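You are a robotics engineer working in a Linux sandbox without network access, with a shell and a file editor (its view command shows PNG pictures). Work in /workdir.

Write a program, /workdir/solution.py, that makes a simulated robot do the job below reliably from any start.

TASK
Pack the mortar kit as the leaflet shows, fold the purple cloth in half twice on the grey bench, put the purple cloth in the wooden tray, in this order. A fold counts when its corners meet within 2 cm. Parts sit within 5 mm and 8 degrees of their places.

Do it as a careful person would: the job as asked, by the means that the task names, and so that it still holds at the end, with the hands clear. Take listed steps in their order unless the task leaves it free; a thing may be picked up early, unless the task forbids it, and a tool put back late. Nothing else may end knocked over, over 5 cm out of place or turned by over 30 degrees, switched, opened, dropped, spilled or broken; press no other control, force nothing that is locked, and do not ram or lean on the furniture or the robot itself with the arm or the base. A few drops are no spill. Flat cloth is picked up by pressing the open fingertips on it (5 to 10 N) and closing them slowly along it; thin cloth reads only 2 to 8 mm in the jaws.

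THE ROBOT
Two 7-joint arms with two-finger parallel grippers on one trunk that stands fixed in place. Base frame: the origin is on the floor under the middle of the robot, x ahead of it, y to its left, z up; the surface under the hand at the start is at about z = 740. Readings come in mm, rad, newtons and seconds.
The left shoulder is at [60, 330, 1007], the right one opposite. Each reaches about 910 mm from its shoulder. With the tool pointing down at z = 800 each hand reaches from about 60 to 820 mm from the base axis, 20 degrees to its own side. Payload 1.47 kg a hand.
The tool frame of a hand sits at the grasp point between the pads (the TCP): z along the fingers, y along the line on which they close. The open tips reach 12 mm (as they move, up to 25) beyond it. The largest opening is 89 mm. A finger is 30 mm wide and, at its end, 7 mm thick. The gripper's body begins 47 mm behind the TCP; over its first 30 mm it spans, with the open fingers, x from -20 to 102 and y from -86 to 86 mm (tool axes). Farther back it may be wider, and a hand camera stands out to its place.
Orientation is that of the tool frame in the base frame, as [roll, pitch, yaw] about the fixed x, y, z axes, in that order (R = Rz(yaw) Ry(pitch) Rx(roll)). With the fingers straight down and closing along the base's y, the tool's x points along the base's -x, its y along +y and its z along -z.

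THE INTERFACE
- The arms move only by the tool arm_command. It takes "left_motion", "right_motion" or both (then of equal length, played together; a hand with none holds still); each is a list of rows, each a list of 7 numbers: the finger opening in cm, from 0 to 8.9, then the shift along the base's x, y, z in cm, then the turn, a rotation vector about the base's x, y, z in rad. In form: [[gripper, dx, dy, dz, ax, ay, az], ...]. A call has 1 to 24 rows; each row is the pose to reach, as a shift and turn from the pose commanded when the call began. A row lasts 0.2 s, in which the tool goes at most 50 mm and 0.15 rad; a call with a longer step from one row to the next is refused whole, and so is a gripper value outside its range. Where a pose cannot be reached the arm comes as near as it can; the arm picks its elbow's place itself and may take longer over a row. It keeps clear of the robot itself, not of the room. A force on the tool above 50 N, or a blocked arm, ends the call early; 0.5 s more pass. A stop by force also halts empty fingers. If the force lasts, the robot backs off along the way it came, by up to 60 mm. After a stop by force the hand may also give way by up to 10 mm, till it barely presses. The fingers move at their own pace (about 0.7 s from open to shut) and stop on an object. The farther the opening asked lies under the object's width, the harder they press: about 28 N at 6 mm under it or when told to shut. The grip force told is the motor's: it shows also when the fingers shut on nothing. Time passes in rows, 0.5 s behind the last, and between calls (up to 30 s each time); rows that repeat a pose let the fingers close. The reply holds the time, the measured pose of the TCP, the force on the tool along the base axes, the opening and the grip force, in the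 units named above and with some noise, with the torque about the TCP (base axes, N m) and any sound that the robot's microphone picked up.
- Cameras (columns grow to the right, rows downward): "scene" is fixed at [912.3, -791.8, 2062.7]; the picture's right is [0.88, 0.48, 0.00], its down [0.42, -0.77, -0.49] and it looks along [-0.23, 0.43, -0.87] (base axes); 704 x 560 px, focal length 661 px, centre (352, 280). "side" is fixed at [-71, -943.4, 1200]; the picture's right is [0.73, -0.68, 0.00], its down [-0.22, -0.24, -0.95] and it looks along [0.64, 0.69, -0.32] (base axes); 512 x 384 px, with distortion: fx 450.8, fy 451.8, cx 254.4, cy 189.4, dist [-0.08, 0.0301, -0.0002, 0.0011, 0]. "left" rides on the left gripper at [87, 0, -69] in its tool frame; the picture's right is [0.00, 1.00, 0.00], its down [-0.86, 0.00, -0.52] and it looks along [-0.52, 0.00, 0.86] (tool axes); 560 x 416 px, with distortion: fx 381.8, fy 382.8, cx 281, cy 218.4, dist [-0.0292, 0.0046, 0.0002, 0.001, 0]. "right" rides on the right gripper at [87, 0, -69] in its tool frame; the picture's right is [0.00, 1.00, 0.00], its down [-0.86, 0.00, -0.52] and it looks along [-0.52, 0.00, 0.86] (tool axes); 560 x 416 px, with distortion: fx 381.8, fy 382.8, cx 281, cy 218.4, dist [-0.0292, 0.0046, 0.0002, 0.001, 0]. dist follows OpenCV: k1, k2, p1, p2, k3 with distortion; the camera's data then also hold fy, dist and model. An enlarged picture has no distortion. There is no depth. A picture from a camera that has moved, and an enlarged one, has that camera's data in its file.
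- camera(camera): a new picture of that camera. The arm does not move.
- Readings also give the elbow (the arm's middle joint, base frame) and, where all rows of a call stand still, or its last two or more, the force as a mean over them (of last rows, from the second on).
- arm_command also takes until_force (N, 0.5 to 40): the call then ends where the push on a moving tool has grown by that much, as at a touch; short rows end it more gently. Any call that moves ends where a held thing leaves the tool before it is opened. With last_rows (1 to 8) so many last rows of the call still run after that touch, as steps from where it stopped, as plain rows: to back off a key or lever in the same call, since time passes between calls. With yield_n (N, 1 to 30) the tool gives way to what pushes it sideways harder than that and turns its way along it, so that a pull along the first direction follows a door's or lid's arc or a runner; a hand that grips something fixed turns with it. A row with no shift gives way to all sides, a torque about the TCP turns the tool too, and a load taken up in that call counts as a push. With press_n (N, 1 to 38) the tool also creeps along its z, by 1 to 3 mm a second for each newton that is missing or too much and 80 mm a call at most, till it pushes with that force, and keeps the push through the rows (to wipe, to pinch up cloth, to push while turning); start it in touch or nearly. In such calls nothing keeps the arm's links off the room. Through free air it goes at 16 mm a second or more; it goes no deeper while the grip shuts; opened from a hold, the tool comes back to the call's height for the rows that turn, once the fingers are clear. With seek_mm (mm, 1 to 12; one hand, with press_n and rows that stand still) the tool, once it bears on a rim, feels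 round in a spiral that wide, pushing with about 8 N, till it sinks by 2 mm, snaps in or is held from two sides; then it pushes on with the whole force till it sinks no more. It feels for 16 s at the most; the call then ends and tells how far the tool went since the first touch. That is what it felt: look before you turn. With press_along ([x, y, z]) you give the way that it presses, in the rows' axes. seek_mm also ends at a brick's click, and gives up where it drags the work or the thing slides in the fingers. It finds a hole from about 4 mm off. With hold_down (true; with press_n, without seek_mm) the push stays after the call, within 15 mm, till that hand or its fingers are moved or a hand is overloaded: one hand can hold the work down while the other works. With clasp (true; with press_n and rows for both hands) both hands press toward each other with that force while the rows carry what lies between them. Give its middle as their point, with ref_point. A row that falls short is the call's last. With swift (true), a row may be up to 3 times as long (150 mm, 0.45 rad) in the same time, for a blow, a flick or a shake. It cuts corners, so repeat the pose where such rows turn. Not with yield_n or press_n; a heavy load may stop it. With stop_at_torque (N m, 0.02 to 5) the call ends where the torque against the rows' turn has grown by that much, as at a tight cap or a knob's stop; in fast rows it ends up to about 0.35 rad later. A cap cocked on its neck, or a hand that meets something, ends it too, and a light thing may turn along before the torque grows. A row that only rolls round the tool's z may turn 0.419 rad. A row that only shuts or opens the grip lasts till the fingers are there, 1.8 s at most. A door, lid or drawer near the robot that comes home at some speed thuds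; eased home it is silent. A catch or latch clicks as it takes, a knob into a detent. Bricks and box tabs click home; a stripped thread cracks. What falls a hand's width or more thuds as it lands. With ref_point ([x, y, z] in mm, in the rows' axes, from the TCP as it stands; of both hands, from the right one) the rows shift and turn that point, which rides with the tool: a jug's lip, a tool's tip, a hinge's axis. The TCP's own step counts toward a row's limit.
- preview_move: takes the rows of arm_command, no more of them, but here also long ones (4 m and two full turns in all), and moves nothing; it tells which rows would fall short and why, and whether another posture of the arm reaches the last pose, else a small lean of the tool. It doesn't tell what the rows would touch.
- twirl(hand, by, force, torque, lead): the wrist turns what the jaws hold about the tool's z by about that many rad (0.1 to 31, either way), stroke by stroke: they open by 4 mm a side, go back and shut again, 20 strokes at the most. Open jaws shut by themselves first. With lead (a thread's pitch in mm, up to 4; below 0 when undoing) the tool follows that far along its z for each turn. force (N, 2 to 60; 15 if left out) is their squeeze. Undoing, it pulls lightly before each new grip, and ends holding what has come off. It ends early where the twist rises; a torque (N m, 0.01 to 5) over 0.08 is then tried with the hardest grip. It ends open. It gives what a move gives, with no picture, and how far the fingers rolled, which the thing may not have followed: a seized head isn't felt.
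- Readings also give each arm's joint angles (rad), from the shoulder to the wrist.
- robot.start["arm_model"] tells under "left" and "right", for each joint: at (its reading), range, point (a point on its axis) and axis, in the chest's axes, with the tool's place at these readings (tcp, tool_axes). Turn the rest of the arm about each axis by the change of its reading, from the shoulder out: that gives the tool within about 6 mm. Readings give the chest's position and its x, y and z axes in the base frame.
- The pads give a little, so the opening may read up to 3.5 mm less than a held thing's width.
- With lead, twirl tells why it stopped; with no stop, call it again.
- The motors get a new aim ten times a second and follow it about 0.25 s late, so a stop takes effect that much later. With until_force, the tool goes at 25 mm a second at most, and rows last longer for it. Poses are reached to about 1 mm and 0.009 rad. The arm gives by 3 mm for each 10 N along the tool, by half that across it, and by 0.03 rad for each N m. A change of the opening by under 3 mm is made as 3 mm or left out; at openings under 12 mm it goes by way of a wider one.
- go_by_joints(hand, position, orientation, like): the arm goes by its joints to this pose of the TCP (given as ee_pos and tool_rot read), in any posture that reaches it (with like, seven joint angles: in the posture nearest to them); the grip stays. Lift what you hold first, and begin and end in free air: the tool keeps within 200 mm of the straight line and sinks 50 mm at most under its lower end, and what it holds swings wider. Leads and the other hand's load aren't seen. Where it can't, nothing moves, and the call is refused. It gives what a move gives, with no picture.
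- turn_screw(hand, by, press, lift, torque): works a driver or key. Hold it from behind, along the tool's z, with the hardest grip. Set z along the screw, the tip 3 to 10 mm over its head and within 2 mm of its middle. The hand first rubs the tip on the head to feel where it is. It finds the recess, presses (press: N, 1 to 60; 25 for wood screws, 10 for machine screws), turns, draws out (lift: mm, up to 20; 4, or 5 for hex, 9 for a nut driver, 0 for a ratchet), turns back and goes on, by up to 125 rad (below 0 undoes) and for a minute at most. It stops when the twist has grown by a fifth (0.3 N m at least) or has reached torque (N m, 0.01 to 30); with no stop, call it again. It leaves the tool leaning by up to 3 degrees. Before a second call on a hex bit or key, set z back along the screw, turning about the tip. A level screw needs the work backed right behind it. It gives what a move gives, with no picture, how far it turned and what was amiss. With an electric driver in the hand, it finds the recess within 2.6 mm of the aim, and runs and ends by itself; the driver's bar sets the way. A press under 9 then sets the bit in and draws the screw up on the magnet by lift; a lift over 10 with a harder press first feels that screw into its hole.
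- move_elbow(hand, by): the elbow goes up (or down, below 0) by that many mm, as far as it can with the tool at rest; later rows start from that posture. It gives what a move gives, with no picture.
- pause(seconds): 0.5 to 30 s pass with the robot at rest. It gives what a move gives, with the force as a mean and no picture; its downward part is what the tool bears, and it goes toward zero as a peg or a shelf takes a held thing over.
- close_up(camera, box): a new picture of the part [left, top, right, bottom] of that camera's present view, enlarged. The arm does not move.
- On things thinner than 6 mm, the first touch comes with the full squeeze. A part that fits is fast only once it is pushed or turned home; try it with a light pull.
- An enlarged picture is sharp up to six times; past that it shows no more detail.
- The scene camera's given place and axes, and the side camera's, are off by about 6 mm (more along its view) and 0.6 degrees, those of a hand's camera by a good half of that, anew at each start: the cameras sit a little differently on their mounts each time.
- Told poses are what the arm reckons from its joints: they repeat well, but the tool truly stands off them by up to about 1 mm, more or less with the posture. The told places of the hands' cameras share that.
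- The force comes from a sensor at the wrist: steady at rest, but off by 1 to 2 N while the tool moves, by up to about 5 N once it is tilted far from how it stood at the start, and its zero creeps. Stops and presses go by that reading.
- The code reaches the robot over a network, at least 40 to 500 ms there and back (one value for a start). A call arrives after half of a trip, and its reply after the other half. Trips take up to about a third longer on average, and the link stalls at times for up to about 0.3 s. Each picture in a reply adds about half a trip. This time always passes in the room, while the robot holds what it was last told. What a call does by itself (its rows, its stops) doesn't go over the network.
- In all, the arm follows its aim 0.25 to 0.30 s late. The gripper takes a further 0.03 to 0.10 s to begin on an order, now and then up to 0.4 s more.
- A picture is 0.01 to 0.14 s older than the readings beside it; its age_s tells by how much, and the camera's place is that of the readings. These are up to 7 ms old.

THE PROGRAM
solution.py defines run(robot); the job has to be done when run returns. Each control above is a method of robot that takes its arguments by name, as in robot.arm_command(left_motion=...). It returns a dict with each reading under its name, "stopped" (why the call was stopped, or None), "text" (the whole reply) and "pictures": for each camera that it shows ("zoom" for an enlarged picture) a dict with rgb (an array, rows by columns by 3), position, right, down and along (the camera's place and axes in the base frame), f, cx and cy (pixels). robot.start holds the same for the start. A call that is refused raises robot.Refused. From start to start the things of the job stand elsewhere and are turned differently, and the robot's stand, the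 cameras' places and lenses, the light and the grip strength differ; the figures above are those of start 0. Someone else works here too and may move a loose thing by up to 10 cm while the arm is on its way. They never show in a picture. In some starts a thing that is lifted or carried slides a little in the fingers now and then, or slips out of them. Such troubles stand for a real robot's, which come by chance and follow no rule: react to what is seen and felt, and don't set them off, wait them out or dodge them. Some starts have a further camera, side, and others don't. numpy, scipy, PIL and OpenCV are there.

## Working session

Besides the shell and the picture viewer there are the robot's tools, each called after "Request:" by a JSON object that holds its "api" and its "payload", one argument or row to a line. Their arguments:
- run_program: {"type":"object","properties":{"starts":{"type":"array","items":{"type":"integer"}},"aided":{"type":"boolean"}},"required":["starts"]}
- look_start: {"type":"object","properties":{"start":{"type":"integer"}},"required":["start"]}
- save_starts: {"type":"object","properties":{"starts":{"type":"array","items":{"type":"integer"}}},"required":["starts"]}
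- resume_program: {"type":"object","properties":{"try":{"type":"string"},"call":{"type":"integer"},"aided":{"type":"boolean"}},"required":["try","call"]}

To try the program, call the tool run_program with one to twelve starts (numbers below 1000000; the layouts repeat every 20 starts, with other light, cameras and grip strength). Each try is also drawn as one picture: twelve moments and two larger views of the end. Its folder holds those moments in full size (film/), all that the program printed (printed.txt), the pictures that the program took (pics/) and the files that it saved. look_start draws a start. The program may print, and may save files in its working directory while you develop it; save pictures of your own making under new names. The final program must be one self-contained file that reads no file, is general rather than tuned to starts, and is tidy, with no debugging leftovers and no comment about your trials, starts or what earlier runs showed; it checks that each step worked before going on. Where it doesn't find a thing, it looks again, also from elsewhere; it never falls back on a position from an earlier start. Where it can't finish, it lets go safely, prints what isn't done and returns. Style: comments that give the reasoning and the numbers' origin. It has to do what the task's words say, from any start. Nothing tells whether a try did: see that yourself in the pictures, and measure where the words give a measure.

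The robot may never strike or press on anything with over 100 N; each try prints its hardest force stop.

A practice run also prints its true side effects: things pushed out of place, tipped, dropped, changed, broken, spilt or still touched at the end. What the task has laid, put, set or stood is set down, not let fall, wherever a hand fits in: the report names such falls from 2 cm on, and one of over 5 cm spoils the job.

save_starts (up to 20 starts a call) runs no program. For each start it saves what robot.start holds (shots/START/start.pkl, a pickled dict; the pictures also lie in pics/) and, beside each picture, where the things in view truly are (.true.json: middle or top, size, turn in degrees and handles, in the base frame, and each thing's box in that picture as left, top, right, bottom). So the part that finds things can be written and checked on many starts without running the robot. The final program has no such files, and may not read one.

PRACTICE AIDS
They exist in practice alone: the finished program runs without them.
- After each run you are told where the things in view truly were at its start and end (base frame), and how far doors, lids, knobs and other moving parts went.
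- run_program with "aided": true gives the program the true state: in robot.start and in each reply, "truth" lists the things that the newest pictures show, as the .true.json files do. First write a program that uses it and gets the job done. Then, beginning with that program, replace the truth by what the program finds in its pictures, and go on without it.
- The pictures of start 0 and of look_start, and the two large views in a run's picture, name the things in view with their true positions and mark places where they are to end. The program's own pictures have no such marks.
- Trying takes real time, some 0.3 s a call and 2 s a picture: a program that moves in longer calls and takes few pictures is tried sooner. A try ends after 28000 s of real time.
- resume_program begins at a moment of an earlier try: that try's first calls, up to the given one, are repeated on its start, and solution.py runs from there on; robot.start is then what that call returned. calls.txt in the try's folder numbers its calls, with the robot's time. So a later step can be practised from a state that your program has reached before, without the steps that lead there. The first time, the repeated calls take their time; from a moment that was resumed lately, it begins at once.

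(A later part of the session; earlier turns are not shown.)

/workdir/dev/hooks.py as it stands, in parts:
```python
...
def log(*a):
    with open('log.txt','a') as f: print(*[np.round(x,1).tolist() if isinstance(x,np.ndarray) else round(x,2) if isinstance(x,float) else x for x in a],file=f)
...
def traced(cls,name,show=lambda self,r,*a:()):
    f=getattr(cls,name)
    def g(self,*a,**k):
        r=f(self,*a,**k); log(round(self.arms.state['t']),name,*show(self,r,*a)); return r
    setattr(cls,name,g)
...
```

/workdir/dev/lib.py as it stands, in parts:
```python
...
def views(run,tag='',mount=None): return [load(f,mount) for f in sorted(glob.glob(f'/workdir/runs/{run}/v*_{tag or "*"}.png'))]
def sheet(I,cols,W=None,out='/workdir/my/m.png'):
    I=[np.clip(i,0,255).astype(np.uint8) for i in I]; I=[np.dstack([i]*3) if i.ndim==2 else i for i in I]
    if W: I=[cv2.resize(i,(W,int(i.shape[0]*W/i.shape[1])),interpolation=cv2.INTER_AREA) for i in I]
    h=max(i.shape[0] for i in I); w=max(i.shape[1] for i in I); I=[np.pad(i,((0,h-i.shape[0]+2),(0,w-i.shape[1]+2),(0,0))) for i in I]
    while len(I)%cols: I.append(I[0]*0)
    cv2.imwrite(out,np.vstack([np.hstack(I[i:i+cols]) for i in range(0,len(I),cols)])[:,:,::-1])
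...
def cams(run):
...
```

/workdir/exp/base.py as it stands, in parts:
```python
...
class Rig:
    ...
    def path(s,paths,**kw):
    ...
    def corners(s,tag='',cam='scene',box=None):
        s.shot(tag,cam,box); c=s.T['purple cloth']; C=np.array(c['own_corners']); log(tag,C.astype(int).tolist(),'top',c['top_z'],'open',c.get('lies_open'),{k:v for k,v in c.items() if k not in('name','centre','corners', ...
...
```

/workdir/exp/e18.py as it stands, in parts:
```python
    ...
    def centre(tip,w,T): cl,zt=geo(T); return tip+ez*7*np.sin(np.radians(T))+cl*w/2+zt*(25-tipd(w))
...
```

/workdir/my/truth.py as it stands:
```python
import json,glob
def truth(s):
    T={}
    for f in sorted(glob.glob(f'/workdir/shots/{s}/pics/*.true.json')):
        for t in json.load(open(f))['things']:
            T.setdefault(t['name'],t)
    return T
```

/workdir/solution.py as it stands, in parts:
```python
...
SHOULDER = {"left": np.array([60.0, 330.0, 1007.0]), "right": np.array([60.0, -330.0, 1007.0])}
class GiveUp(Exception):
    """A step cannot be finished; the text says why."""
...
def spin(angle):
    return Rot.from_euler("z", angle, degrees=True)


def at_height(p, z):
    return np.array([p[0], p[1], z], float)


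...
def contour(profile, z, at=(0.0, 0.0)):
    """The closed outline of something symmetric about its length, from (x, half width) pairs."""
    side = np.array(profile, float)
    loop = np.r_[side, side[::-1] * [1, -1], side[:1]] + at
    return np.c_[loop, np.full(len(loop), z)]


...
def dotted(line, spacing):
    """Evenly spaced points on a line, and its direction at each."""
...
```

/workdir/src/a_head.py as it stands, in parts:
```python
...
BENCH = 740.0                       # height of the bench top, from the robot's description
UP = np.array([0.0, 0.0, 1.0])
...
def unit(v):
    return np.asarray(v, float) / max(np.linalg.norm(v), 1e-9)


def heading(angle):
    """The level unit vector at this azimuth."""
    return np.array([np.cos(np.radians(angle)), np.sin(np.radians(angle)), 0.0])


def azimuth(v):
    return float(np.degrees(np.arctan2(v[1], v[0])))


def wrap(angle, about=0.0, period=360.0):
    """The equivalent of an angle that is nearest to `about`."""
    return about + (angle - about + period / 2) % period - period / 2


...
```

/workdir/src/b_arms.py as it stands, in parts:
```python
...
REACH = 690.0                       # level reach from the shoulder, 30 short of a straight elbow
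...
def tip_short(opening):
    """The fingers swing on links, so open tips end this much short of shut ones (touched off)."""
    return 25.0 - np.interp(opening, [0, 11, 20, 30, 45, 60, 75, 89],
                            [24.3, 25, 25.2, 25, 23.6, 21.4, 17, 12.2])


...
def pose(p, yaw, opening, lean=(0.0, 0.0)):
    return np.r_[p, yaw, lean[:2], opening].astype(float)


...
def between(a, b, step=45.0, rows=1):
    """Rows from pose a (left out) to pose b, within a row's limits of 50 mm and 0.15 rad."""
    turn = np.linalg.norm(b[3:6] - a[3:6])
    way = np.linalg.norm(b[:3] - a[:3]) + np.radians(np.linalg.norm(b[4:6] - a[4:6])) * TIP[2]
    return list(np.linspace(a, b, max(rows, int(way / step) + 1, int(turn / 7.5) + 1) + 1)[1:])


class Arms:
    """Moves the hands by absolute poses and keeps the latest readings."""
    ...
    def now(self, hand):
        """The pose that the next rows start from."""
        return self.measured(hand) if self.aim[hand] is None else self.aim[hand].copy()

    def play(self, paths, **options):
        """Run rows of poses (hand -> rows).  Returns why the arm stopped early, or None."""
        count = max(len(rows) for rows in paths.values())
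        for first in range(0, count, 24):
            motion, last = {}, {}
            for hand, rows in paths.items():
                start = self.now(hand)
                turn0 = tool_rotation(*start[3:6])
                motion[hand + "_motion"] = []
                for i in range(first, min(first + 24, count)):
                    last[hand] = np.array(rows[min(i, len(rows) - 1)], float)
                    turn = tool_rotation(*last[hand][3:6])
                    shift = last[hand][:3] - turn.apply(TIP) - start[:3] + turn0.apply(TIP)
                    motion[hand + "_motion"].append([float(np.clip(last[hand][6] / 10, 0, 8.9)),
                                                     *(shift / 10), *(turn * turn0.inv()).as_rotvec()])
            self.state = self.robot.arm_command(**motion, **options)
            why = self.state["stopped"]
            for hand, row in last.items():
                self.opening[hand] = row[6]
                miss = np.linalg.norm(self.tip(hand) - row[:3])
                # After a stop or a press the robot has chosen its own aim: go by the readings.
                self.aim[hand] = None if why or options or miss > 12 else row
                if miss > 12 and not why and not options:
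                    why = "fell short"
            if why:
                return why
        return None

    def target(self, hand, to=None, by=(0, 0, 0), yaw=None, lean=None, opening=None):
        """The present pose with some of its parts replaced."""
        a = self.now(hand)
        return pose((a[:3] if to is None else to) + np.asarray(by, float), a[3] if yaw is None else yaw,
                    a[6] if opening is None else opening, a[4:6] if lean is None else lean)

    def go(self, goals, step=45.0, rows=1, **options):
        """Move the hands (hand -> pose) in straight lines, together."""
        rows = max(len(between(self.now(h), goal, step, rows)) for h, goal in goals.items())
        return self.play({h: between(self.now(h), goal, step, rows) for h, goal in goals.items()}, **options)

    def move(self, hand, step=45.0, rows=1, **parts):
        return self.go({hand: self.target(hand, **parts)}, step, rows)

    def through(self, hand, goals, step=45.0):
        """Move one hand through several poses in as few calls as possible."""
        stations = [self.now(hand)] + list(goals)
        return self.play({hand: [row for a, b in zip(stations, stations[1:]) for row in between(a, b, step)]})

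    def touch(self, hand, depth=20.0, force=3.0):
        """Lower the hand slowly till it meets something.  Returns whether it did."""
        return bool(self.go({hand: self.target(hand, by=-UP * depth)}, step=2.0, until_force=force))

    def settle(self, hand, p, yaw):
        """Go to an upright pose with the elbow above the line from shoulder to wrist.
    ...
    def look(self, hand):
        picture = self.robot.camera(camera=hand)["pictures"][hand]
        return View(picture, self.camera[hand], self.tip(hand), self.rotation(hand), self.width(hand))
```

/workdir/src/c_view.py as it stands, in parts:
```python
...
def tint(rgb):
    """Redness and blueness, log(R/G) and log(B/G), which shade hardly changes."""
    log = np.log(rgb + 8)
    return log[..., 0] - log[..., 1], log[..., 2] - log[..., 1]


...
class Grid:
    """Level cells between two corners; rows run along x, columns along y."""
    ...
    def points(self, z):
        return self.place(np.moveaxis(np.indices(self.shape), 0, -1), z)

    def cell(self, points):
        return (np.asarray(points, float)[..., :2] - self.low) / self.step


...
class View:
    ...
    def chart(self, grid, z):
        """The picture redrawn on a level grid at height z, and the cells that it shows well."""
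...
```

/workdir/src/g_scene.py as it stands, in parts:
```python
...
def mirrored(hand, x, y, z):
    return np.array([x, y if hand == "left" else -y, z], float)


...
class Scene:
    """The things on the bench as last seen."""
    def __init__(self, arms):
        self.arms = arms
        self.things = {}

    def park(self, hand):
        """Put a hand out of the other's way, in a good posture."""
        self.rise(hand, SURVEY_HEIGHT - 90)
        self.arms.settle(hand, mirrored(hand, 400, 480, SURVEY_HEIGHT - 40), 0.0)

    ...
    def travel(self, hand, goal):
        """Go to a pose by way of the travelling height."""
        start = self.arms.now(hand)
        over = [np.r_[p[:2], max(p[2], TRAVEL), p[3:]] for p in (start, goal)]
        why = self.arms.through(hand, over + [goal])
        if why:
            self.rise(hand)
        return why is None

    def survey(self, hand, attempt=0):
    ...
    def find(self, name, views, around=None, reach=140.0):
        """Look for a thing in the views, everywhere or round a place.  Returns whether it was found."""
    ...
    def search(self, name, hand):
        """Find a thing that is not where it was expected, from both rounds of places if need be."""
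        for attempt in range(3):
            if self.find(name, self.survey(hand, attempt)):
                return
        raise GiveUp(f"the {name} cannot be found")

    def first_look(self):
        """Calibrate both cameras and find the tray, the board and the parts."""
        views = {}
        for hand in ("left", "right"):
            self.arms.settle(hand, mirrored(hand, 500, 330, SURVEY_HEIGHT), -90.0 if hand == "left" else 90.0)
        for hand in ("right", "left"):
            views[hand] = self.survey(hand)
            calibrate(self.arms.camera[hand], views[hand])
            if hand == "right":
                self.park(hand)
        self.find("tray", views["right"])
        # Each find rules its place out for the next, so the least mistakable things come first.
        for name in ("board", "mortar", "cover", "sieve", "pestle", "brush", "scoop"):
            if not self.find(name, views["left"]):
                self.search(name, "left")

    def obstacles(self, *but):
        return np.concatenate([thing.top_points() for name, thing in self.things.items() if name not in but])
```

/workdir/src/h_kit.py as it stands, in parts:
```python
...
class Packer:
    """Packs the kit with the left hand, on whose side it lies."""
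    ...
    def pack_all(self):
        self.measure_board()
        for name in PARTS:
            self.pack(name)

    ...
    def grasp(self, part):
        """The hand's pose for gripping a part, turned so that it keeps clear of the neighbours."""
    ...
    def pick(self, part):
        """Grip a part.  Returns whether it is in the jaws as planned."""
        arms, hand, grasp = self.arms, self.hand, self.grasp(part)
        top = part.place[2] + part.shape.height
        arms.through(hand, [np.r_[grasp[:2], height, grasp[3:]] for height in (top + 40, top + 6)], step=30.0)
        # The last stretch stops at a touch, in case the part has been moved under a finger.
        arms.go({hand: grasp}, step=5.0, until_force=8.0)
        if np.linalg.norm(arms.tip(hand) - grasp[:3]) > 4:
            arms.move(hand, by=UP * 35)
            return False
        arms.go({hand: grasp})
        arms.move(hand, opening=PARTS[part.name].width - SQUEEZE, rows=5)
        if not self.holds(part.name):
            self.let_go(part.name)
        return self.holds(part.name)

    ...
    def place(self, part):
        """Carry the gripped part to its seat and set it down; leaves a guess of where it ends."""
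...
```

```bash
cd /workdir && tail -8 runs/028_start5/log.txt | cut -c1-400; cat runs/028_start5/printed.txt | tail -5; python3 - <<'E'
import sys; sys.path.insert(0,'/workdir/my')
from truth import truth
import numpy as np
for s in range(20):
    T=truth(s); C=np.array(T['purple cloth']['own_corners']); t=T.get('wooden tray') or T['wipe tray']; b=T['kit board']['centre']
    print(s,'cloth',C.mean(0)[:2].round(),'rot',round(np.degrees(np.arctan2(*(C[1]-C[0]+C[2]-C[3])[1::-1]))),'board',b[:2],'tray',(t.get('centre') or t['top'])[:2],t['yaw'],'gapL',round(b[1]-107-(C[2,1]+C[3,1])/2))
E
```

```text
spread 18 [[-8, 8, 14], [-3, 6, 4], [3, 4, 2]]
SHORT right [504.  -3. 830.] [ 0.79  1.51 -0.01 -0.07  0.    1.7   0.87] t: 79.9 | left_ee_pos: [400.1, 449.8, 975.3] | left_tool_rot: [3.14, -0.003, 0.0] | left_force: [-0.2, 0.0, -0.1] | left_moment: [0.01, -0.02, 0.0] | left_gripper_width: 24.5 | left_grasp_force: 0.1 | left_joint angles: [0.063, -0.405, -0.361, 2.389, -0.15, 1.134, -0.208] | left_elbow: [-8.9, 352.9, 1295.8] | right_ee_pos: [5
SHORT left [511. 167. 863.] [ 0.33  0.08 -0.18  2.27  0.5   0.82 -0.25] t: 82.6 | left_ee_pos: [500.0, 203.4, 870.4] | left_tool_rot: [2.798, 0.0, -0.049] | left_force: [-5.1, 18.4, -4.4] | left_moment: [-1.13, -0.26, -0.04] | left_gripper_width: 0.0 | left_grasp_force: 22.8 | left_joint angles: [0.33, 0.082, -0.18, 2.271, 0.499, 0.819, -0.248] | left_elbow: [134.0, 314.8, 1294.9] | left hand out 
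SHORT left [511. 107. 780.] [ 0.33  0.08 -0.18  2.27  0.51  0.81 -0.26] t: 84.3 | left_ee_pos: [501.1, 201.8, 870.5] | left_tool_rot: [2.791, -0.007, -0.047] | left_force: [-4.8, 19.7, -2.1] | left_moment: [-1.27, -0.34, 0.0] | left_gripper_width: 0.0 | left_grasp_force: 22.6 | left_joint angles: [0.33, 0.082, -0.178, 2.272, 0.511, 0.812, -0.255] | left_elbow: [134.9, 314.0, 1295.0] | left hand ou
SHORT right [506.  16. 787.] [ 0.76  1.55  0.02 -0.1   0.03  1.71  0.82] t: 84.3 | left_ee_pos: [501.1, 201.8, 870.5] | left_tool_rot: [2.791, -0.007, -0.047] | left_force: [-4.8, 19.7, -2.1] | left_moment: [-1.27, -0.34, 0.0] | left_gripper_width: 0.0 | left_grasp_force: 22.6 | left_joint angles: [0.33, 0.082, -0.178, 2.272, 0.511, 0.812, -0.255] | left_elbow: [134.9, 314.0, 1295.0] | left hand o
SHORT left [501. 202. 851.] [ 0.33  0.08 -0.18  2.27  0.51  0.81 -0.26] t: 85.6 | left_ee_pos: [501.4, 201.8, 870.1] | left_tool_rot: [2.791, -0.007, -0.047] | left_force: [-5.5, 19.6, -1.0] | left_moment: [-1.31, -0.4, -0.02] | left_gripper_width: 0.0 | left_grasp_force: 22.2 | left_joint angles: [0.33, 0.084, -0.178, 2.272, 0.513, 0.81, -0.258] | left_elbow: [134.9, 314.0, 1295.0] | left hand ou
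[37] hold l: p=[501, 193, 847] F=[-6, 20, -1] w=0.0
dz 58.2
           ~~~~~~~~~~~~^^
Refused: row 1 steps farther than a row can; nothing moved
0 cloth [ 612. -173.] rot -4 board [637.0, 178.0] tray [593.0, -495.0] -97.0 gapL 62
1 cloth [562. -73.] rot -4 board [587.0, 278.0] tray [612.0, -449.0] -116.0 gapL 62
2 cloth [ 585. -155.] rot -3 board [587.0, 178.0] tray [535.0, -525.0] -110.0 gapL 45
3 cloth [562. -73.] rot -4 board [587.0, 278.0] tray [592.0, -436.0] -105.0 gapL 63
4 cloth [ 527. -136.] rot -8 board [537.0, 228.0] tray [475.0, -450.0] -80.0 gapL 77
5 cloth [588.  14.] rot -3 board [587.0, 328.0] tray [550.0, -375.0] -71.0 gapL 26
6 cloth [524. -34.] rot -4 board [537.0, 328.0] tray [541.0, -392.0] -88.0 gapL 74
7 cloth [ 562. -123.] rot -4 board [587.0, 228.0] tray [501.0, -491.0] -64.0 gapL 62
8 cloth [575.  -5.] rot -6 board [587.0, 328.0] tray [612.0, -380.0] -97.0 gapL 46
9 cloth [ 562. -173.] rot -4 board [587.0, 178.0] tray [432.0, -495.0] -95.0 gapL 62
10 cloth [521. -49.] rot -3 board [537.0, 278.0] tray [448.0, -408.0] -102.0 gapL 39
11 cloth [ 622. -130.] rot -8 board [637.0, 228.0] tray [521.0, -460.0] -89.0 gapL 72
12 cloth [673. -23.] rot -1 board [687.0, 328.0] tray [681.0, -400.0] -93.0 gapL 62
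13 cloth [512.   3.] rot -8 board [537.0, 328.0] tray [551.0, -394.0] -105.0 gapL 38
14 cloth [662. -73.] rot -4 board [687.0, 278.0] tray [719.0, -460.0] -103.0 gapL 62
15 cloth [560. -83.] rot -4 board [587.0, 278.0] tray [545.0, -454.0] -119.0 gapL 74
16 cloth [574. -52.] rot -6 board [587.0, 278.0] tray [618.0, -420.0] -105.0 gapL 42
17 cloth [633.  25.] rot -2 board [637.0, 378.0] tray [672.0, -351.0] -74.0 gapL 65
18 cloth [ 512. -123.] rot -4 board [537.0, 228.0] tray [411.0, -502.0] -66.0 gapL 62
19 cloth [563.  -5.] rot -7 board [587.0, 328.0] tray [531.0, -381.0] -115.0 gapL 46
```

```bash
cd /workdir && python3 - <<'E'
s=open('src/b_arms.py').read()
s=s.replace('''                # After a stop or a press the robot has chosen its own aim: go by the readings.
                self.aim[hand] = None if why or options or miss > 12 else row
''','''                # After a stop or a press the robot has chosen its own aim: go by the readings.
                self.aim[hand] = None if why or options or miss > 1.8 else row
''')
open('src/b_arms.py','w').write(s)
s=open('src/g_scene.py').read()
s=s.replace('''        self.things = {}

''','''        self.things = {}
        self.cloth = None
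        self.front = None       # the bench reaches at least this near to the robot

''',1)
s=s.replace('''        self.find("tray", views["right"])
''','''        self.find("tray", views["right"])
        self.cloth = find_cloth(views["left"] + views["right"])
''')
s=s.replace('''                self.search(name, "left")

''','''                self.search(name, "left")
        self.front = self.obstacles()[:, 0].min()

''')
open('src/g_scene.py','w').write(s)
s=open('src/f_things.py').read()
s+='''
class Cloth:
    """The cloth as seen from above, however it is folded.

    corners: near right, far right, far left and near left.  ahead, left: its axes.
    depth, length: its sides along them.  fill: how well it agrees with the corners' quadrangle.
    whole: whether the views showed all four corners with some bench round them.
    """

    def __init__(self, grid, mask, seen, z, yaw):
        self.points = grid.place(np.argwhere(mask), z)
        yaw = wrap(cv2.minAreaRect(self.points[:, :2].astype(np.float32))[2], yaw, 90)
        diagonals = np.array([heading(yaw + turn) for turn in (-135, -45, 45, 135)])
        self.corners = c = self.points[(self.points @ diagonals.T).argmax(0)]
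        self.centre = c.mean(0)
        self.left = unit(c[2] + c[3] - c[0] - c[1])
        self.ahead = np.cross(self.left, UP)
        self.yaw = azimuth(self.ahead)
        self.depth = (c[1] + c[2] - c[0] - c[3]) @ self.ahead / 2
        self.length = (c[2] + c[3] - c[0] - c[1]) @ self.left / 2
        inside = cv2.fillConvexPoly(np.zeros(grid.shape, np.uint8), grid.cell(c)[:, ::-1].astype(np.int32), 1) > 0
        self.fill = (mask & inside).sum() / ((mask | inside) & seen).sum()
        around = grid.cell(c[:, None] + 8 * diagonals).reshape(-1, 2).T
        self.whole = bool(ndimage.map_coordinates(seen, around, order=0).all())

    def edge(self, through, out):
        """Where the outline crosses the line through a point in the direction out, a finger wide."""
        offsets = self.points - through
        lane = np.abs(offsets @ np.cross(UP, out)) < 15
        return through + out * np.percentile(offsets[lane] @ out, 99.8)


def find_cloth(views, z=BENCH + 1, yaw=0.0):
    """The cloth in the views, or None.  All its colours are bluer than bench and wood by 0.3 or more."""
    grid = Grid((200, -720), (950, 520), 1.0)
    votes, cover = np.zeros(grid.shape + (2,)), np.zeros(grid.shape + (1,))
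    for view in views:
        rgb, seen = view.chart(grid, z)
        votes += np.dstack(tint(rgb)) * seen[..., None]
        cover += seen[..., None]
    red, blue = np.moveaxis(votes / np.maximum(cover, 1), -1, 0)
    labels, count = ndimage.label(ndimage.binary_opening(blue > 0.16))
    # The brush's handle is blue too, but only the cloth has a palm's size of purple.
    purple = np.bincount(labels[red > 0.35], minlength=count + 1)
    mask = ndimage.binary_fill_holes((purple > 1500)[labels] & (labels > 0))
    return Cloth(grid, mask, cover[..., 0] > 0, z, yaw) if mask.any() else None

'''
open('src/f_things.py','w').write(s)
E
python3 - <<'E'
exec(open('/workdir/dev/lib.py').read())
import time
for run in ('031_start24','031_start22','031_start25','031_start28'):
    C=cams(run); V=views(run,'sl',C['l'])+views(run,'sr',C['r'])
    t=time.time(); c=find_cloth(V); T=[v.truth for v in V if 'purple cloth' in v.truth][0]['purple cloth']
    print(run,(c.corners-T['own_corners'])[:,:2].round().tolist(),round(c.depth),round(c.length),round(c.yaw,1),round(c.fill,3),c.whole,round(time.time()-t,1))
E
```

```text
031_start24 [[2.0, 2.0], [-1.0, 1.0], [-1.0, -2.0], [2.0, -1.0]] 280 360 -8.5 0.948 True 1.3
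031_start22 [[2.0, 2.0], [0.0, 0.0], [1.0, -2.0], [2.0, 0.0]] 281 361 -3.8 0.946 True 1.1
031_start25 [[1.0, 1.0], [-2.0, 0.0], [-2.0, -3.0], [1.0, -1.0]] 280 361 -3.7 0.944 True 1.1
031_start28 [[0.0, 2.0], [-2.0, 2.0], [-2.0, -2.0], [2.0, 0.0]] 280 360 -7.3 0.95 True 1.1
```

```bash
cd /workdir && cat > src/i_cloth.py <<'E'
# ---------------------------------------------------------------------------- the cloth

BOTH = {"left": 1, "right": -1}     # on which side of the cloth each hand works
FLAT_PINCH = 54.0       # opening for gathering flat cloth; wider leaves a ridge, narrower slips
EDGE_PINCH = 46.0       # opening for pushing an edge up against the other finger
GRIP_LINE = 64.0        # the strip is held this far from its open side, just short of its middle
FLAP_END = 38.0


class Folder:
    """Folds the cloth and takes it to the tray.

    First fold: both hands pinch up the long middle line, so that the halves hang alike, and lay
    them down.  Second fold: the right hand turns the strip's right end over onto its left end.
    Then it nips the round side of the packet and draws it into the tray, corners trailing.
    """

    def __init__(self, scene):
        self.scene, self.arms, self.things = scene, scene.arms, scene.things
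        self.depth = self.length = None     # the open cloth's sides

    def see(self, stations, z=BENCH + 1):
        """Find the cloth from poses that depend on where it lies; stations(cloth) gives hand -> pose."""
        for attempt in range(4):
            guess = self.scene.cloth
            if guess:
                goals = stations(guess)
                for hand in goals:
                    self.scene.rise(hand)
                self.arms.go(goals)
                cloth = find_cloth([self.arms.look(hand) for hand in goals], z, guess.yaw)
                self.scene.cloth = cloth
                if cloth and cloth.whole and np.linalg.norm(cloth.centre - guess.centre) < 25:
                    return cloth
            if not self.scene.cloth or attempt:
                self.scene.park("left")
                self.scene.cloth = find_cloth(self.scene.survey("right", attempt))
        raise GiveUp("the cloth cannot be seen as a whole")

    def see_ends(self):
        """Each hand looks at the end that it will grip."""
        return self.see(lambda cloth: {
            hand: pose(at_height(cloth.centre + side * cloth.left * (cloth.length / 2 - 15), BENCH + 200),
                       cloth.yaw - 90 * side, 89) for hand, side in BOTH.items()})

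    def see_folded(self, z=BENCH + 2):
        """The right hand's camera looks straight down on the folded cloth's open side."""
        return self.see(lambda cloth: {"right": pose(at_height(
            cloth.centre + cloth.ahead * (cloth.depth / 2 - 35), BENCH + 70 + cloth.length / 2), cloth.yaw, 89)}, z)

    def holds(self, hands):
        """Cloth reads 2 mm or more in the jaws, and nothing reads 0."""
        return all(self.arms.width(hand) > 1.0 for hand in hands)

    def pinch(self, poses, shift, force):
        """Press the open fingertips on the cloth and close them slowly, the hands moving by shift."""
        arms, paths = self.arms, {}
        for height in (75, 12):
            arms.go({hand: np.r_[p[:2], BENCH + height - tip_short(p[6]), p[3:]] for hand, p in poses.items()})
        for hand in poses:
            arms.touch(hand)
            start = arms.now(hand)
            end = pose(start[:3] + shift, start[3], 0)
            rows = np.r_[[start] * 3, np.linspace(start, end, 7 if np.any(shift) else 11), [end] * 3]
            rows[:, 2] += tip_short(start[6]) - tip_short(rows[:, 6])
            paths[hand] = rows
        arms.play(paths, press_n=force)
        return self.holds(poses)

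    def strip_place(self, cloth):
        """Where the middle of the strip's open side is to lie.

        The strip and the fingers that work round it must keep off board and tray, and all must be
        in reach.  Within that, it is best in line with the tray and near where the cloth lies.
        """
        half, width, tray = self.length / 2, self.depth / 2, self.things["tray"]
        room = np.concatenate([dotted(contour(profile, 0), 12.0)[0] for profile in (
            [(-width - 45, half + 6), (45, half + 6)], [(-GRIP_LINE - 15, half + 36), (-GRIP_LINE + 15, half + 36)])])
        places = Grid((self.scene.front + width + 20, cloth.centre[1] - 90), (680, cloth.centre[1] + 90), 5.0)
        places = places.points(BENCH).reshape(-1, 3)
        entry = tray.place - 200 * self.tray_axis()
        cost = np.abs(places[:, 0] - GRIP_LINE - min(entry[0], 520)) + 0.3 * np.abs(places[:, 1] - cloth.centre[1])
        for thing in (self.things["board"], tray):
            own = thing.own((places[:, None] + room).reshape(-1, 3))[:, :2]
            gap = (np.abs(own) - thing.shape.plan[0][:, :2].max(0)).max(1).reshape(len(places), -1).min(1)
            cost += 30 * np.maximum(10 - gap, 0)
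        for hand, far in (("right", (-14, half, 0)), ("left", (-GRIP_LINE, 80, 0))):
            cost += 30 * np.maximum(np.linalg.norm((places + far - SHOULDER[hand])[:, :2], axis=1) - REACH + 10, 0)
        return places[cost.argmin()]

    def first_fold(self):
        arms = self.arms
        for hand, side in BOTH.items():
            self.scene.rise(hand, BENCH + 200)
            arms.settle(hand, mirrored(hand, 450, 330, BENCH + 200), -90.0 * side)
        for _ in range(4):
            cloth = self.see_ends()
            self.depth, self.length = cloth.depth, cloth.length
            c = cloth.corners
            ends = {"left": (c[2] + c[3]) / 2, "right": (c[0] + c[1]) / 2}
            poses = {hand: pose(ends[hand] - side * cloth.left * 11, cloth.yaw - 90 * side, FLAT_PINCH)
                     for hand, side in BOTH.items()}
            if self.pinch(poses, np.zeros(3), 8.0):
                break
            arms.go({hand: arms.target(hand, opening=FLAT_PINCH) for hand in BOTH}, rows=4)
        else:
            raise GiveUp("the cloth cannot be pinched up")
        grips = [arms.tip(hand) for hand in BOTH]
        middle, yaw = np.mean(grips, axis=0), azimuth(grips[0] - grips[1]) - 90
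        # The cloth does not stretch: 2 mm of slack a side keeps it from being pulled out of the jaws.
        half = np.linalg.norm(grips[0] - grips[1]) / 2 - 2
        hang = self.depth / 2 - FLAT_PINCH / 2
        goal = self.strip_place(cloth)
        end = goal - heading(0) * (hang + 2)

        def both(p, height, yaw=0.0, lean=0.0, opening=0.0):
            return {hand: pose(at_height(p, BENCH + height) + side * half * heading(yaw + 90),
                               yaw - 90 * side, opening, (lean, 0)) for hand, side in BOTH.items()}

        # Up till it hangs clear of board and tray, over, and down toward the robot so that it trails.
        why = arms.through([both(middle, hang + 40, yaw), both(end + heading(0) * 180, hang + 40)], step=18.0)
        arms.go(both(end + heading(0) * 180, hang + 40), rows=3)
        arms.go(both(end + heading(0) * 86, hang - 20, lean=6), rows=10)
        arms.go(both(end, 16, lean=20), rows=14)
        arms.go(both(end, 16, lean=20, opening=24), rows=4)
        # Drawing the open fingers on toward the robot smooths the crease out.
        arms.go(both(end - heading(0) * 47, 31, lean=20, opening=24), step=12.0)
        arms.go(both(end - heading(0) * 47, 115, opening=24))
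        self.scene.park("left")
        arms.settle("right", mirrored("right", 450, 200, BENCH + 200), 0.0)
        self.scene.cloth = Outline(goal - heading(0) * self.depth / 4, 0.0, self.depth / 2, self.length)

    def second_fold(self):
        arms, hand = self.arms, "right"
        for _ in range(4):
            strip = self.see_folded()
            start, end = strip.corners[1:3] - strip.ahead * GRIP_LINE
            # The outer finger starts 5 off the edge and pushes it up against the inner one, which stays.
            if self.pinch({hand: pose(start + strip.left * (EDGE_PINCH / 2 - 5), strip.yaw, EDGE_PINCH)},
                          strip.left * EDGE_PINCH / 2, 6.0):
                break
            arms.move(hand, opening=EDGE_PINCH, rows=4)
        else:
            raise GiveUp("the strip cannot be pinched up")
        # A triangular way keeps the cloth slack, so that the lower half is not dragged along.
        start, end = arms.tip(hand), at_height(end - strip.left * FLAP_END, BENCH + 15)
        share = np.linspace(0, 1, 25)[1:, None]
        rise = 1 - np.hypot(2 * share - 1, 0.06)
        arms.play({hand: [pose(p, strip.yaw, 0) for p in start + share * (end - start) + 150 * np.maximum(rise, 0) * UP]})
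        arms.move(hand, opening=26, rows=4)
        arms.move(hand, by=strip.left * 45, step=10.0)
        arms.move(hand, by=UP * 45)
        self.press_hem(strip.corners[2], strip)
        self.scene.cloth = Outline(strip.centre + strip.left * self.length / 4, strip.yaw, strip.depth, self.length / 2)

    def press_hem(self, corner, cloth):
        """The pinch leaves the hem bent up; stroke it flat with the shut fingers."""
        arms, hand = self.arms, "right"
        for back in (14, 48, 82):
            spot = corner - cloth.ahead * back
            way = [pose(at_height(spot - cloth.left * inside, corner[2] + height), cloth.yaw, 0)
                   for inside, height in ((36, 38), (36, 12), (8, 7))]
            arms.play({hand: between(arms.now(hand), way[0], rows=3) + between(*way[:2], rows=2)
                       + between(*way[1:], rows=4)})
            arms.play({hand: [arms.now(hand)] * 4}, press_n=6.0)
            arms.move(hand, by=UP * 30)

    def tray_axis(self):
        """The way into the tray: across its longer sides, away from the cloth."""
        return heading(wrap(self.things["tray"].yaw + 90, -90, 180))

    def nip(self, packet):
        """Hold the packet down with the left hand and take its round side in the right one.

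        Pinching from above misses the lowest layer, so the hand leans over till one finger lies on
        the bench, and that finger pushes the fold in between the jaws.
        """
        arms, left, lean = self.arms, packet.left, 52.0
        nose = at_height(packet.edge(packet.corners[2] - packet.ahead * 62, -left), BENCH)
        fingers = left * np.sin(np.radians(lean)) - UP * np.cos(np.radians(lean))
        closing = np.cross(fingers, packet.ahead)
        closing *= np.sign(closing[2])

        def lower_finger_at(inside, height, opening):
            gap = max(opening, 7.0)
            tip = nose + left * inside + UP * (height + 7 * closing[2]) + closing * gap / 2 + fingers * tip_short(gap)
            return pose(tip, packet.yaw, opening, left * lean)

        def holder_at(inside, height):
            return pose(nose + left * inside + UP * height, packet.yaw, 0, -left * 20)

        arms.go({"right": lower_finger_at(-10, 60, 24)})
        arms.go({"left": holder_at(140, 110)})
        arms.go({"left": holder_at(80, 16), "right": lower_finger_at(-10, 7, 24)})
        arms.touch("left", force=8.0)
        arms.touch("right", force=2.0)
        bench = arms.tip("right")[2] - lower_finger_at(-10, 0, 24)[2]
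        arms.go({"right": lower_finger_at(14, bench, 24)}, rows=5)
        shut = lower_finger_at(18, bench + 3, 0)
        arms.play({"right": between(arms.now("right"), shut, rows=5) + [shut] * 3})
        arms.go({"left": holder_at(110, 60)})
        self.scene.park("left")
        return self.holds(["right"])

    def transfer(self):
        arms, hand = self.arms, "right"
        packet = self.see_folded()
        self.nip(packet)
        start, tray, axis = arms.now(hand), self.things["tray"], self.tray_axis()
        first, last = at_height(start, BENCH), tray.place - axis * 150
        pull = np.linalg.norm(last - first) / 3
        rows = []
        for t in np.linspace(0, 1, 15)[1:]:
            # A cubic curve leaves along the packet and arrives along the tray's axis.
            p = ((1 - t) ** 2 * ((1 + 2 * t) * first - 3 * t * pull * packet.left)
                 + t ** 2 * ((3 - 2 * t) * last - 3 * (1 - t) * pull * axis))
            yaw = packet.yaw + t * (azimuth(axis) + 90 - packet.yaw)
            height = np.interp(t, [0, 0.6], [start[2], BENCH + 60])
            rows.append(pose(at_height(p, height), yaw, 0, heading(yaw + 90) * (52 - 27 * t)))
        arms.play({hand: rows})
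        arms.move(hand, to=tray.place + axis * 52 + UP * 50, step=14.0)
        arms.move(hand, to=tray.place + axis * 72 + UP * 19, step=10.0)
        arms.move(hand, by=UP * 4, opening=24, rows=4)
        arms.move(hand, by=axis * 16 + UP * 30, step=8.0)
        arms.move(hand, by=UP * 80)
        self.scene.cloth = Outline(tray.place, azimuth(axis) + 90, packet.depth, packet.length)
        self.see_folded(BENCH + 8)

E
python3 - <<'E'
s=open('/workdir/src/b_arms.py').read()
a=s.index('    def through('); b=s.index('    def touch(')
s=s[:a]+'''    def through(self, stations, step=45.0):
        """Move the hands through several stations (each hand -> pose) in as few calls as possible."""
        last, paths = {hand: self.now(hand) for hand in stations[0]}, {hand: [] for hand in stations[0]}
        for goals in stations:
            rows = max(len(between(last[hand], goal, step)) for hand, goal in goals.items())
            for hand, goal in goals.items():
                paths[hand] += between(last[hand], goal, step, rows)
            last = goals
        return self.play(paths)

'''+s[b:]
open('/workdir/src/b_arms.py','w').write(s)
s=open('/workdir/src/g_scene.py').read()
s=s.replace("self.arms.through(hand, over + [goal])","self.arms.through([{hand: p} for p in over + [goal]])")
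open('/workdir/src/g_scene.py','w').write(s)
s=open('/workdir/src/h_kit.py').read()
s=s.replace("arms.through(hand, [np.r_[grasp[:2], height, grasp[3:]] for height in (top + 40, top + 6)], step=30.0)","arms.through([{hand: np.r_[grasp[:2], height, grasp[3:]]} for height in (top + 40, top + 6)], step=30.0)")
open('/workdir/src/h_kit.py','w').write(s)
s=open('/workdir/src/f_things.py').read()
s=s.replace('''
class Cloth:
    """The cloth as seen from above, however it is folded.

    corners: near right, far right, far left and near left.  ahead, left: its axes.
    depth, length: its sides along them.  fill: how well it agrees with the corners' quadrangle.
    whole: whether the views showed all four corners with some bench round them.
    """
''','''
class Outline:
    """A level rectangle with the axes ahead and left, and the sides depth and length along them."""

    def __init__(self, centre, yaw, depth, length):
        self.centre, self.yaw, self.depth, self.length = centre, yaw, depth, length
        self.ahead, self.left = heading(yaw), heading(yaw + 90)


class Cloth(Outline):
    """The cloth as seen from above, however it is folded.

    corners: near right, far right, far left and near left.
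    fill: how well it agrees with the corners' quadrangle, 0.95 with its wavy hems.
    whole: whether the views showed all four corners and a little round them.
    """
''')
a=s.index("        self.centre = c.mean(0)"); b=s.index("        inside = cv2.fillConvexPoly")
s=s[:a]+'''        across, along = (c[1] + c[2] - c[0] - c[3]) / 2, (c[2] + c[3] - c[0] - c[1]) / 2
        super().__init__(c.mean(0), azimuth(along) - 90, np.cross(across, unit(along))[2], np.linalg.norm(along))
'''+s[b:]
open('/workdir/src/f_things.py','w').write(s)
E
cat > dev/chooks.py <<'E'
def spread(C): return round(max(np.linalg.norm(a-b) for a in C for b in C))
def cloth_truth(yaw):
    C=np.array(TRUTH['purple cloth']['own_corners']); return C,spin(-yaw).apply(C[:3]-C[3]).round().astype(int).tolist()
def show_see(s,r,*a):
    o=['seen',r.centre[:2],'yaw',r.yaw,'size',round(r.depth),round(r.length),'fill',float(r.fill)]
    if 'purple cloth' not in TRUTH: return o
    C,rel=cloth_truth(r.yaw)
    if r.depth>200: return o+['err',(r.corners-C)[:,:2].round().astype(int).tolist()]
    if r.length>270: return o+['gaps',(C[1]-C[0]).astype(int).tolist(),(C[2]-C[3]).astype(int).tolist(),'err',(r.corners[1:3]-[(C[0]+C[1])/2,(C[2]+C[3])/2])[:,:2].round().astype(int).tolist()]
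    return o+['SPREAD',spread(C),rel,'err',spin(-r.yaw).apply(r.corners[2]-C.mean(0))[:2],'nose',float((r.edge(r.corners[2]-r.ahead*62,-r.left)-C.mean(0))@r.left)]
traced(Folder,'see',show_see)
traced(Folder,'pinch',lambda s,r,p,*a:(r,[s.arms.width(h) for h in p]))
traced(Folder,'nip',lambda s,r,*a:(r,s.arms.width('right')))
traced(Folder,'strip_place',lambda s,r,c:(r[:2],'from',c.centre[:2],'front',s.scene.front))
E
cat > dev/f1.py <<'E'
def run(robot):
    scene=Scene(Arms(robot))
    try:
        scene.first_look(); Packer(scene).pack_all()
        f=Folder(scene); f.first_fold(); f.second_fold(); f.transfer()
    except GiveUp as e: log('GIVEUP',e); print(e)
E
cat src/*.py dev/hooks.py dev/chooks.py dev/f1.py > solution.py; python3 -c "import solution"
```

```text
(no output)
```

Request:
{"api": "run_program", "payload": {
  "starts": [33,37,38,34],
  "aided": true
}}

```text
start 33: the program ran to its end; ended at 443 s after 200 calls; force stops 0; side effects: none; picture: runs/034_start33/film.png
truly, at the start (base frame, mm): brass mortar middle [377.0, 415.0, 762.0], turned 178.0 degrees; cup sieve middle [390.0, 298.0, 754.0], turned 89.0 degrees; knobbed cover middle [388.0, 495.0, 754.0], turned 169.0 degrees; brass pestle middle [250.0, 411.0, 751.0], turned 95.0 degrees; small brush middle [314.0, 242.0, 747.0], turned -103.0 degrees; powder scoop middle [241.0, 251.0, 748.0], turned -79.0 degrees; purple cloth middle [517.0, 7.0, 741.0], its own corners [[343.0, -155.0, 741.0], [623.0, -197.0, 741.0], [682.0, 162.0, 741.0], [402.0, 203.0, 741.0]], 100% lying open; grey bench top [570.0, 0.0, 740.0], turned -90.0 degrees; wipe tray top [551.0, -394.0, 745.0], turned -105.0 degrees; kit board middle [537.0, 328.0, 754.0], turned -90.0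 degrees; wooden tray middle [551.0, -394.0, 755.0], turned -105.0 degrees
truly, at the end (base frame, mm): brass mortar middle [587.0, 394.0, 774.0], turned 178.0 degrees; cup sieve middle [587.0, 394.0, 797.0], turned 30.0 degrees; knobbed cover middle [586.0, 394.0, 818.0], turned 169.0 degrees; brass pestle middle [590.0, 290.0, 770.0], turned -90.0 degrees; small brush middle [529.0, 319.0, 770.0], turned -90.0 degrees; powder scoop middle [475.0, 310.0, 771.0], turned -90.0 degrees; purple cloth middle [547.0, -392.0, 750.0], its own corners [[630.0, -327.0, 758.0], [629.0, -320.0, 752.0], [632.0, -321.0, 748.0], [630.0, -327.0, 746.0]], 27% lying open; grey bench top [570.0, 0.0, 740.0], turned -90.0 degrees; wipe tray top [551.0, -394.0, 745.0], turned -105.0 degrees; wooden tray middle [551.0, -394.0, 755.0], turned -105.0 degrees; kit board middle [537.0, 328.0, 754.0], turned -90.0 degrees

start 37: the program ran to its end; ended at 439 s after 190 calls; force stops 0; side effects: none; picture: runs/034_start37/film.png
truly, at the start (base frame, mm): brass mortar middle [390.0, 411.0, 762.0], turned 37.0 degrees; cup sieve middle [493.0, 411.0, 754.0], turned 82.0 degrees; knobbed cover middle [485.0, 306.0, 754.0], turned 95.0 degrees; brass pestle middle [371.0, 556.0, 751.0], turned -144.0 degrees; small brush middle [385.0, 299.0, 747.0], turned -51.0 degrees; powder scoop middle [411.0, 108.0, 748.0], turned 49.0 degrees; purple cloth middle [636.0, 29.0, 741.0], its own corners [[483.0, -152.0, 741.0], [766.0, -161.0, 741.0], [783.0, 202.0, 741.0], [499.0, 210.0, 741.0]], 100% lying open; grey bench top [670.0, 50.0, 740.0], turned -90.0 degrees; wipe tray top [672.0, -351.0, 745.0], turned -74.0 degrees; kit board middle [637.0, 378.0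, 754.0], turned -90.0 degrees
truly, at the end (base frame, mm): brass mortar middle [686.0, 444.0, 774.0], turned 37.0 degrees; cup sieve middle [687.0, 443.0, 797.0], turned 22.0 degrees; knobbed cover middle [687.0, 444.0, 818.0], turned 95.0 degrees; brass pestle middle [689.0, 340.0, 770.0], turned -91.0 degrees; small brush middle [628.0, 369.0, 770.0], turned -90.0 degrees; powder scoop middle [575.0, 359.0, 771.0], turned -90.0 degrees; purple cloth middle [675.0, -350.0, 750.0], its own corners [[715.0, -252.0, 756.0], [713.0, -250.0, 752.0], [717.0, -247.0, 748.0], [719.0, -253.0, 746.0]], 27% lying open; grey bench top [670.0, 50.0, 740.0], turned -90.0 degrees; wipe tray top [672.0, -351.0, 745.0], turned -74.0 degrees; wooden tray middle [672.0, -351.0, 755.0], turned -74.0 degrees; kit board middle [637.0, 378.0, 754.0], turned -90.0 degrees

start 38: the program ran to its end; ended at 410 s after 197 calls; force stops 0; side effects: none; picture: runs/034_start38/film.png
truly, at the start (base frame, mm): brass mortar middle [508.0, 440.0, 762.0], turned -49.0 degrees; cup sieve middle [313.0, 455.0, 754.0], turned 15.0 degrees; knobbed cover middle [275.0, 67.0, 754.0], turned 180.0 degrees; brass pestle middle [352.0, 337.0, 751.0], turned 118.0 degrees; small brush middle [373.0, 164.0, 747.0], turned -122.0 degrees; powder scoop middle [304.0, -77.0, 748.0], turned -157.0 degrees; purple cloth middle [515.0, -119.0, 741.0], its own corners [[357.0, -295.0, 741.0], [639.0, -313.0, 741.0], [667.0, 50.0, 741.0], [384.0, 67.0, 741.0]], 100% lying open; grey bench top [570.0, -100.0, 740.0], turned -90.0 degrees; wipe tray top [411.0, -502.0, 745.0], turned -66.0 degrees; kit board middle [537.0, 228.0, 754.0], turned -90.0 degrees; kit leaflet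 middle [753.0, 283.0, 873.0], turned -94.0 degrees; wooden tray middle [411.0, -502.0, 755.0], turned -66.0 degrees
truly, at the end (base frame, mm): brass mortar middle [587.0, 294.0, 774.0], turned -49.0 degrees; cup sieve middle [586.0, 294.0, 797.0], turned 13.0 degrees; knobbed cover middle [587.0, 295.0, 818.0], turned 179.0 degrees; brass pestle middle [590.0, 189.0, 770.0], turned 90.0 degrees; small brush middle [528.0, 219.0, 770.0], turned -90.0 degrees; powder scoop middle [475.0, 210.0, 771.0], turned -90.0 degrees; purple cloth middle [409.0, -502.0, 750.0], its own corners [[444.0, -407.0, 758.0], [441.0, -398.0, 753.0], [447.0, -393.0, 748.0], [444.0, -403.0, 746.0]], 28% lying open; grey bench top [570.0, -100.0, 740.0], turned -90.0 degrees; wipe tray top [411.0, -502.0, 745.0], turned -66.0 degrees; wooden tray middle [411.0, -502.0, 755.0], turned -66.0 degrees; kit board middle [537.0, 228.0, 754.0], turned -90.0 degrees; kit leaflet middle [753.0, 283.0, 873.0], turned -94.0 degrees

start 34: the program ran to its end; ended at 482 s after 191 calls; force stops 0; side effects: none; picture: runs/034_start34/film.png
truly, at the start (base frame, mm): brass mortar middle [638.0, 470.0, 762.0], turned 99.0 degrees; cup sieve middle [415.0, 199.0, 754.0], turned -25.0 degrees; knobbed cover middle [399.0, 486.0, 754.0], turned -56.0 degrees; brass pestle middle [493.0, 373.0, 751.0], turned 80.0 degrees; small brush middle [528.0, 205.0, 747.0], turned 165.0 degrees; powder scoop middle [429.0, -18.0, 748.0], turned 137.0 degrees; purple cloth middle [665.0, -69.0, 741.0], its own corners [[506.0, -246.0, 741.0], [789.0, -263.0, 741.0], [817.0, 99.0, 741.0], [534.0, 117.0, 741.0]], 100% lying open; grey bench top [720.0, -50.0, 740.0], turned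 -90.0 degrees; wipe tray top [718.0, -461.0, 745.0], turned -103.0 degrees; kit board middle [687.0, 278.0, 754.0], turned -90.0 degrees
truly, at the end (base frame, mm): brass mortar middle [737.0, 344.0, 774.0], turned 99.0 degrees; cup sieve middle [737.0, 345.0, 797.0], turned -25.0 degrees; knobbed cover middle [737.0, 344.0, 818.0], turned -56.0 degrees; brass pestle middle [740.0, 238.0, 770.0], turned -90.0 degrees; small brush middle [678.0, 269.0, 770.0], turned -91.0 degrees; powder scoop middle [626.0, 259.0, 771.0], turned -90.0 degrees; purple cloth middle [716.0, -458.0, 750.0], its own corners [[797.0, -379.0, 756.0], [791.0, -373.0, 752.0], [794.0, -386.0, 748.0], [791.0, -391.0, 746.0]], 27% lying open; grey bench top [720.0, -50.0, 740.0], turned -90.0 degrees; wipe tray top [718.0, -461.0, 745.0], turned -103.0 degrees; wooden tray middle [718.0, -461.0, 755.0], turned -103.0 degrees; kit board middle [687.0, 277.0, 754.0], turned -90.0 degrees
```

```bash
cd /workdir
cp solution.py dev/full_v1.py
for r in runs/034_*; do echo == $r; grep -E "STOP|NONE|NOT FOUND|seated False|GIVEUP|pick .* False| see | pinch | nip |strip_place" $r/log.txt | cut -c1-200; done
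python3 - <<'E'
exec(open('/workdir/dev/lib.py').read())
I=[]
for run in ('034_start33','034_start37','034_start38','034_start34'):
    V=[v for v in views(run) if 'comp' in v.name or 'see' in v.name]
    I+=[v.raw for v in V[-3:]]
sheet(I,3,W=480)
E
```

```text
== runs/034_start33
280 pick scoop False 100.48 42.5
325 see seen [512.5, 4.0] yaw -9.41 size 282 361 fill 0.94 err [[1, 2], [-1, 2], [0, -1], [0, 0]]
339 pinch True [2.5, 2.5]
339 strip_place [553.4, -31.0] from [512.5, 4.0] front 217.31
364 see seen [486.5, -26.2] yaw 0.16 size 142 367 fill 0.92 gaps [1, 5, 1] [4, 5, 2] err [[0, 2], [0, 4]]
374 pinch True [5.9]
403 see seen [486.5, 71.2] yaw -2.61 size 149 176 fill 0.95 SPREAD 14 [[-4, 7, 12], [-2, 10, 5], [3, 5, 2]] err [3.8, -1.3] nose -179.16
426 nip True 10.8
442 see seen [541.8, -390.5] yaw -14.67 size 143 176 fill 0.95 SPREAD 12 [[0, 0, 12], [-3, 7, 6], [0, 6, 2]] err [0.5, 0.9] nose -177.19
== runs/034_start34
341 see seen [662.0, -73.0] yaw -4.61 size 282 361 fill 0.94 err [[1, 2], [-1, 1], [0, -1], [2, -1]]
363 pinch True [4.1, 3.6]
363 strip_place [581.8, -73.0] from [662.0, -73.0] front 371.07
390 see seen [515.0, -70.0] yaw -0.16 size 142 365 fill 0.92 gaps [1, 5, 2] [3, 5, 2] err [[-2, -2], [0, 2]]
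402 pinch True [5.3]
439 see seen [515.5, 30.5] yaw 4.82 size 140 179 fill 0.91 SPREAD 23 [[-6, 21, 9], [-5, 21, 5], [3, 5, 1]] err [-8.0, 12.5] nose -176.0
465 nip True 2.7
482 see seen [709.0, -454.8] yaw -8.47 size 145 176 fill 0.94 SPREAD 19 [[4, 13, 10], [-3, 18, 6], [2, 5, 2]] err [-0.2, 6.3] nose -179.27
== runs/034_start37
317 see seen [632.8, 24.5] yaw -2.78 size 281 361 fill 0.94 err [[1, 1], [-2, 0], [-1, -2], [2, 0]]
333 pinch True [2.4, 2.4]
333 strip_place [573.8, -50.5] from [632.8, 24.5] front 323.45
359 see seen [508.0, -46.8] yaw 0.16 size 142 365 fill 0.93 gaps [0, 6, 2] [3, 5, 2] err [[0, 0], [0, 2]]
368 pinch True [6.0]
398 see seen [506.2, 48.8] yaw -2.77 size 147 176 fill 0.94 SPREAD 16 [[-7, 7, 12], [-3, 8, 4], [2, 5, 2]] err [2.0, 0.1] nose -180.34
421 nip True 11.6
438 see seen [669.0, -352.0] yaw 13.02 size 143 178 fill 0.95 SPREAD 11 [[-4, 2, 10], [-5, 4, 6], [-1, 6, 2]] err [0.1, 0.5] nose -179.07
== runs/034_start38
128 pick sieve False -90.0 68.0
293 see seen [511.5, -123.0] yaw -4.42 size 282 363 fill 0.94 err [[0, 0], [-1, 0], [-1, -1], [1, 0]]
307 pinch True [2.3, 2.3]
307 strip_place [406.8, -123.0] from [511.5, -123.0] front 246.03
STOP 318.5 fell short ('left', [304.0, 45.0, 767.0], [291.0, 44.0, 756.0, -90.0], [0.4, -0.0, 0.5, 2.7, -0.8, 0.3, 0.0]) ('right', [309.0, -290.0, 772.0], [291.0, -290.0, 756.0, 90.0], [0.8, -0.9, -1.
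STOP 319.9 fell short ('left', [300.0, 45.0, 765.0], [291.0, 44.0, 756.0, -90.0], [0.4, -0.0, 0.5, 2.7, -0.8, 0.3, 0.1]) ('right', [309.0, -290.0, 773.0], [291.0, -290.0, 756.0, 90.0], [0.8, -0.9, -1.
STOP 321.3 fell short ('left', [292.0, 44.0, 766.0], [244.0, 44.0, 771.0, -90.0], [0.4, -0.0, 0.5, 2.7, -0.8, 0.3, 0.1]) ('right', [309.0, -290.0, 773.0], [244.0, -290.0, 771.0, 90.0], [0.8, -0.9, -1.
332 see seen [351.2, -118.2] yaw 1.02 size 142 367 fill 0.93 gaps [3, 4, 1] [7, 5, 1] err [[0, 3], [2, 2]]
341 pinch True [8.1]
373 see seen [349.2, -18.2] yaw 0.48 size 149 181 fill 0.95 SPREAD 15 [[-1, 0, 13], [2, 8, 7], [8, 5, 2]] err [4.8, 0.7] nose -178.87
395 nip True 3.6
410 see seen [404.0, -499.2] yaw 18.79 size 146 180 fill 0.94 SPREAD 17 [[-1, -4, 12], [-1, 6, 7], [6, 9, 2]] err [2.6, 4.6] nose -176.42
```

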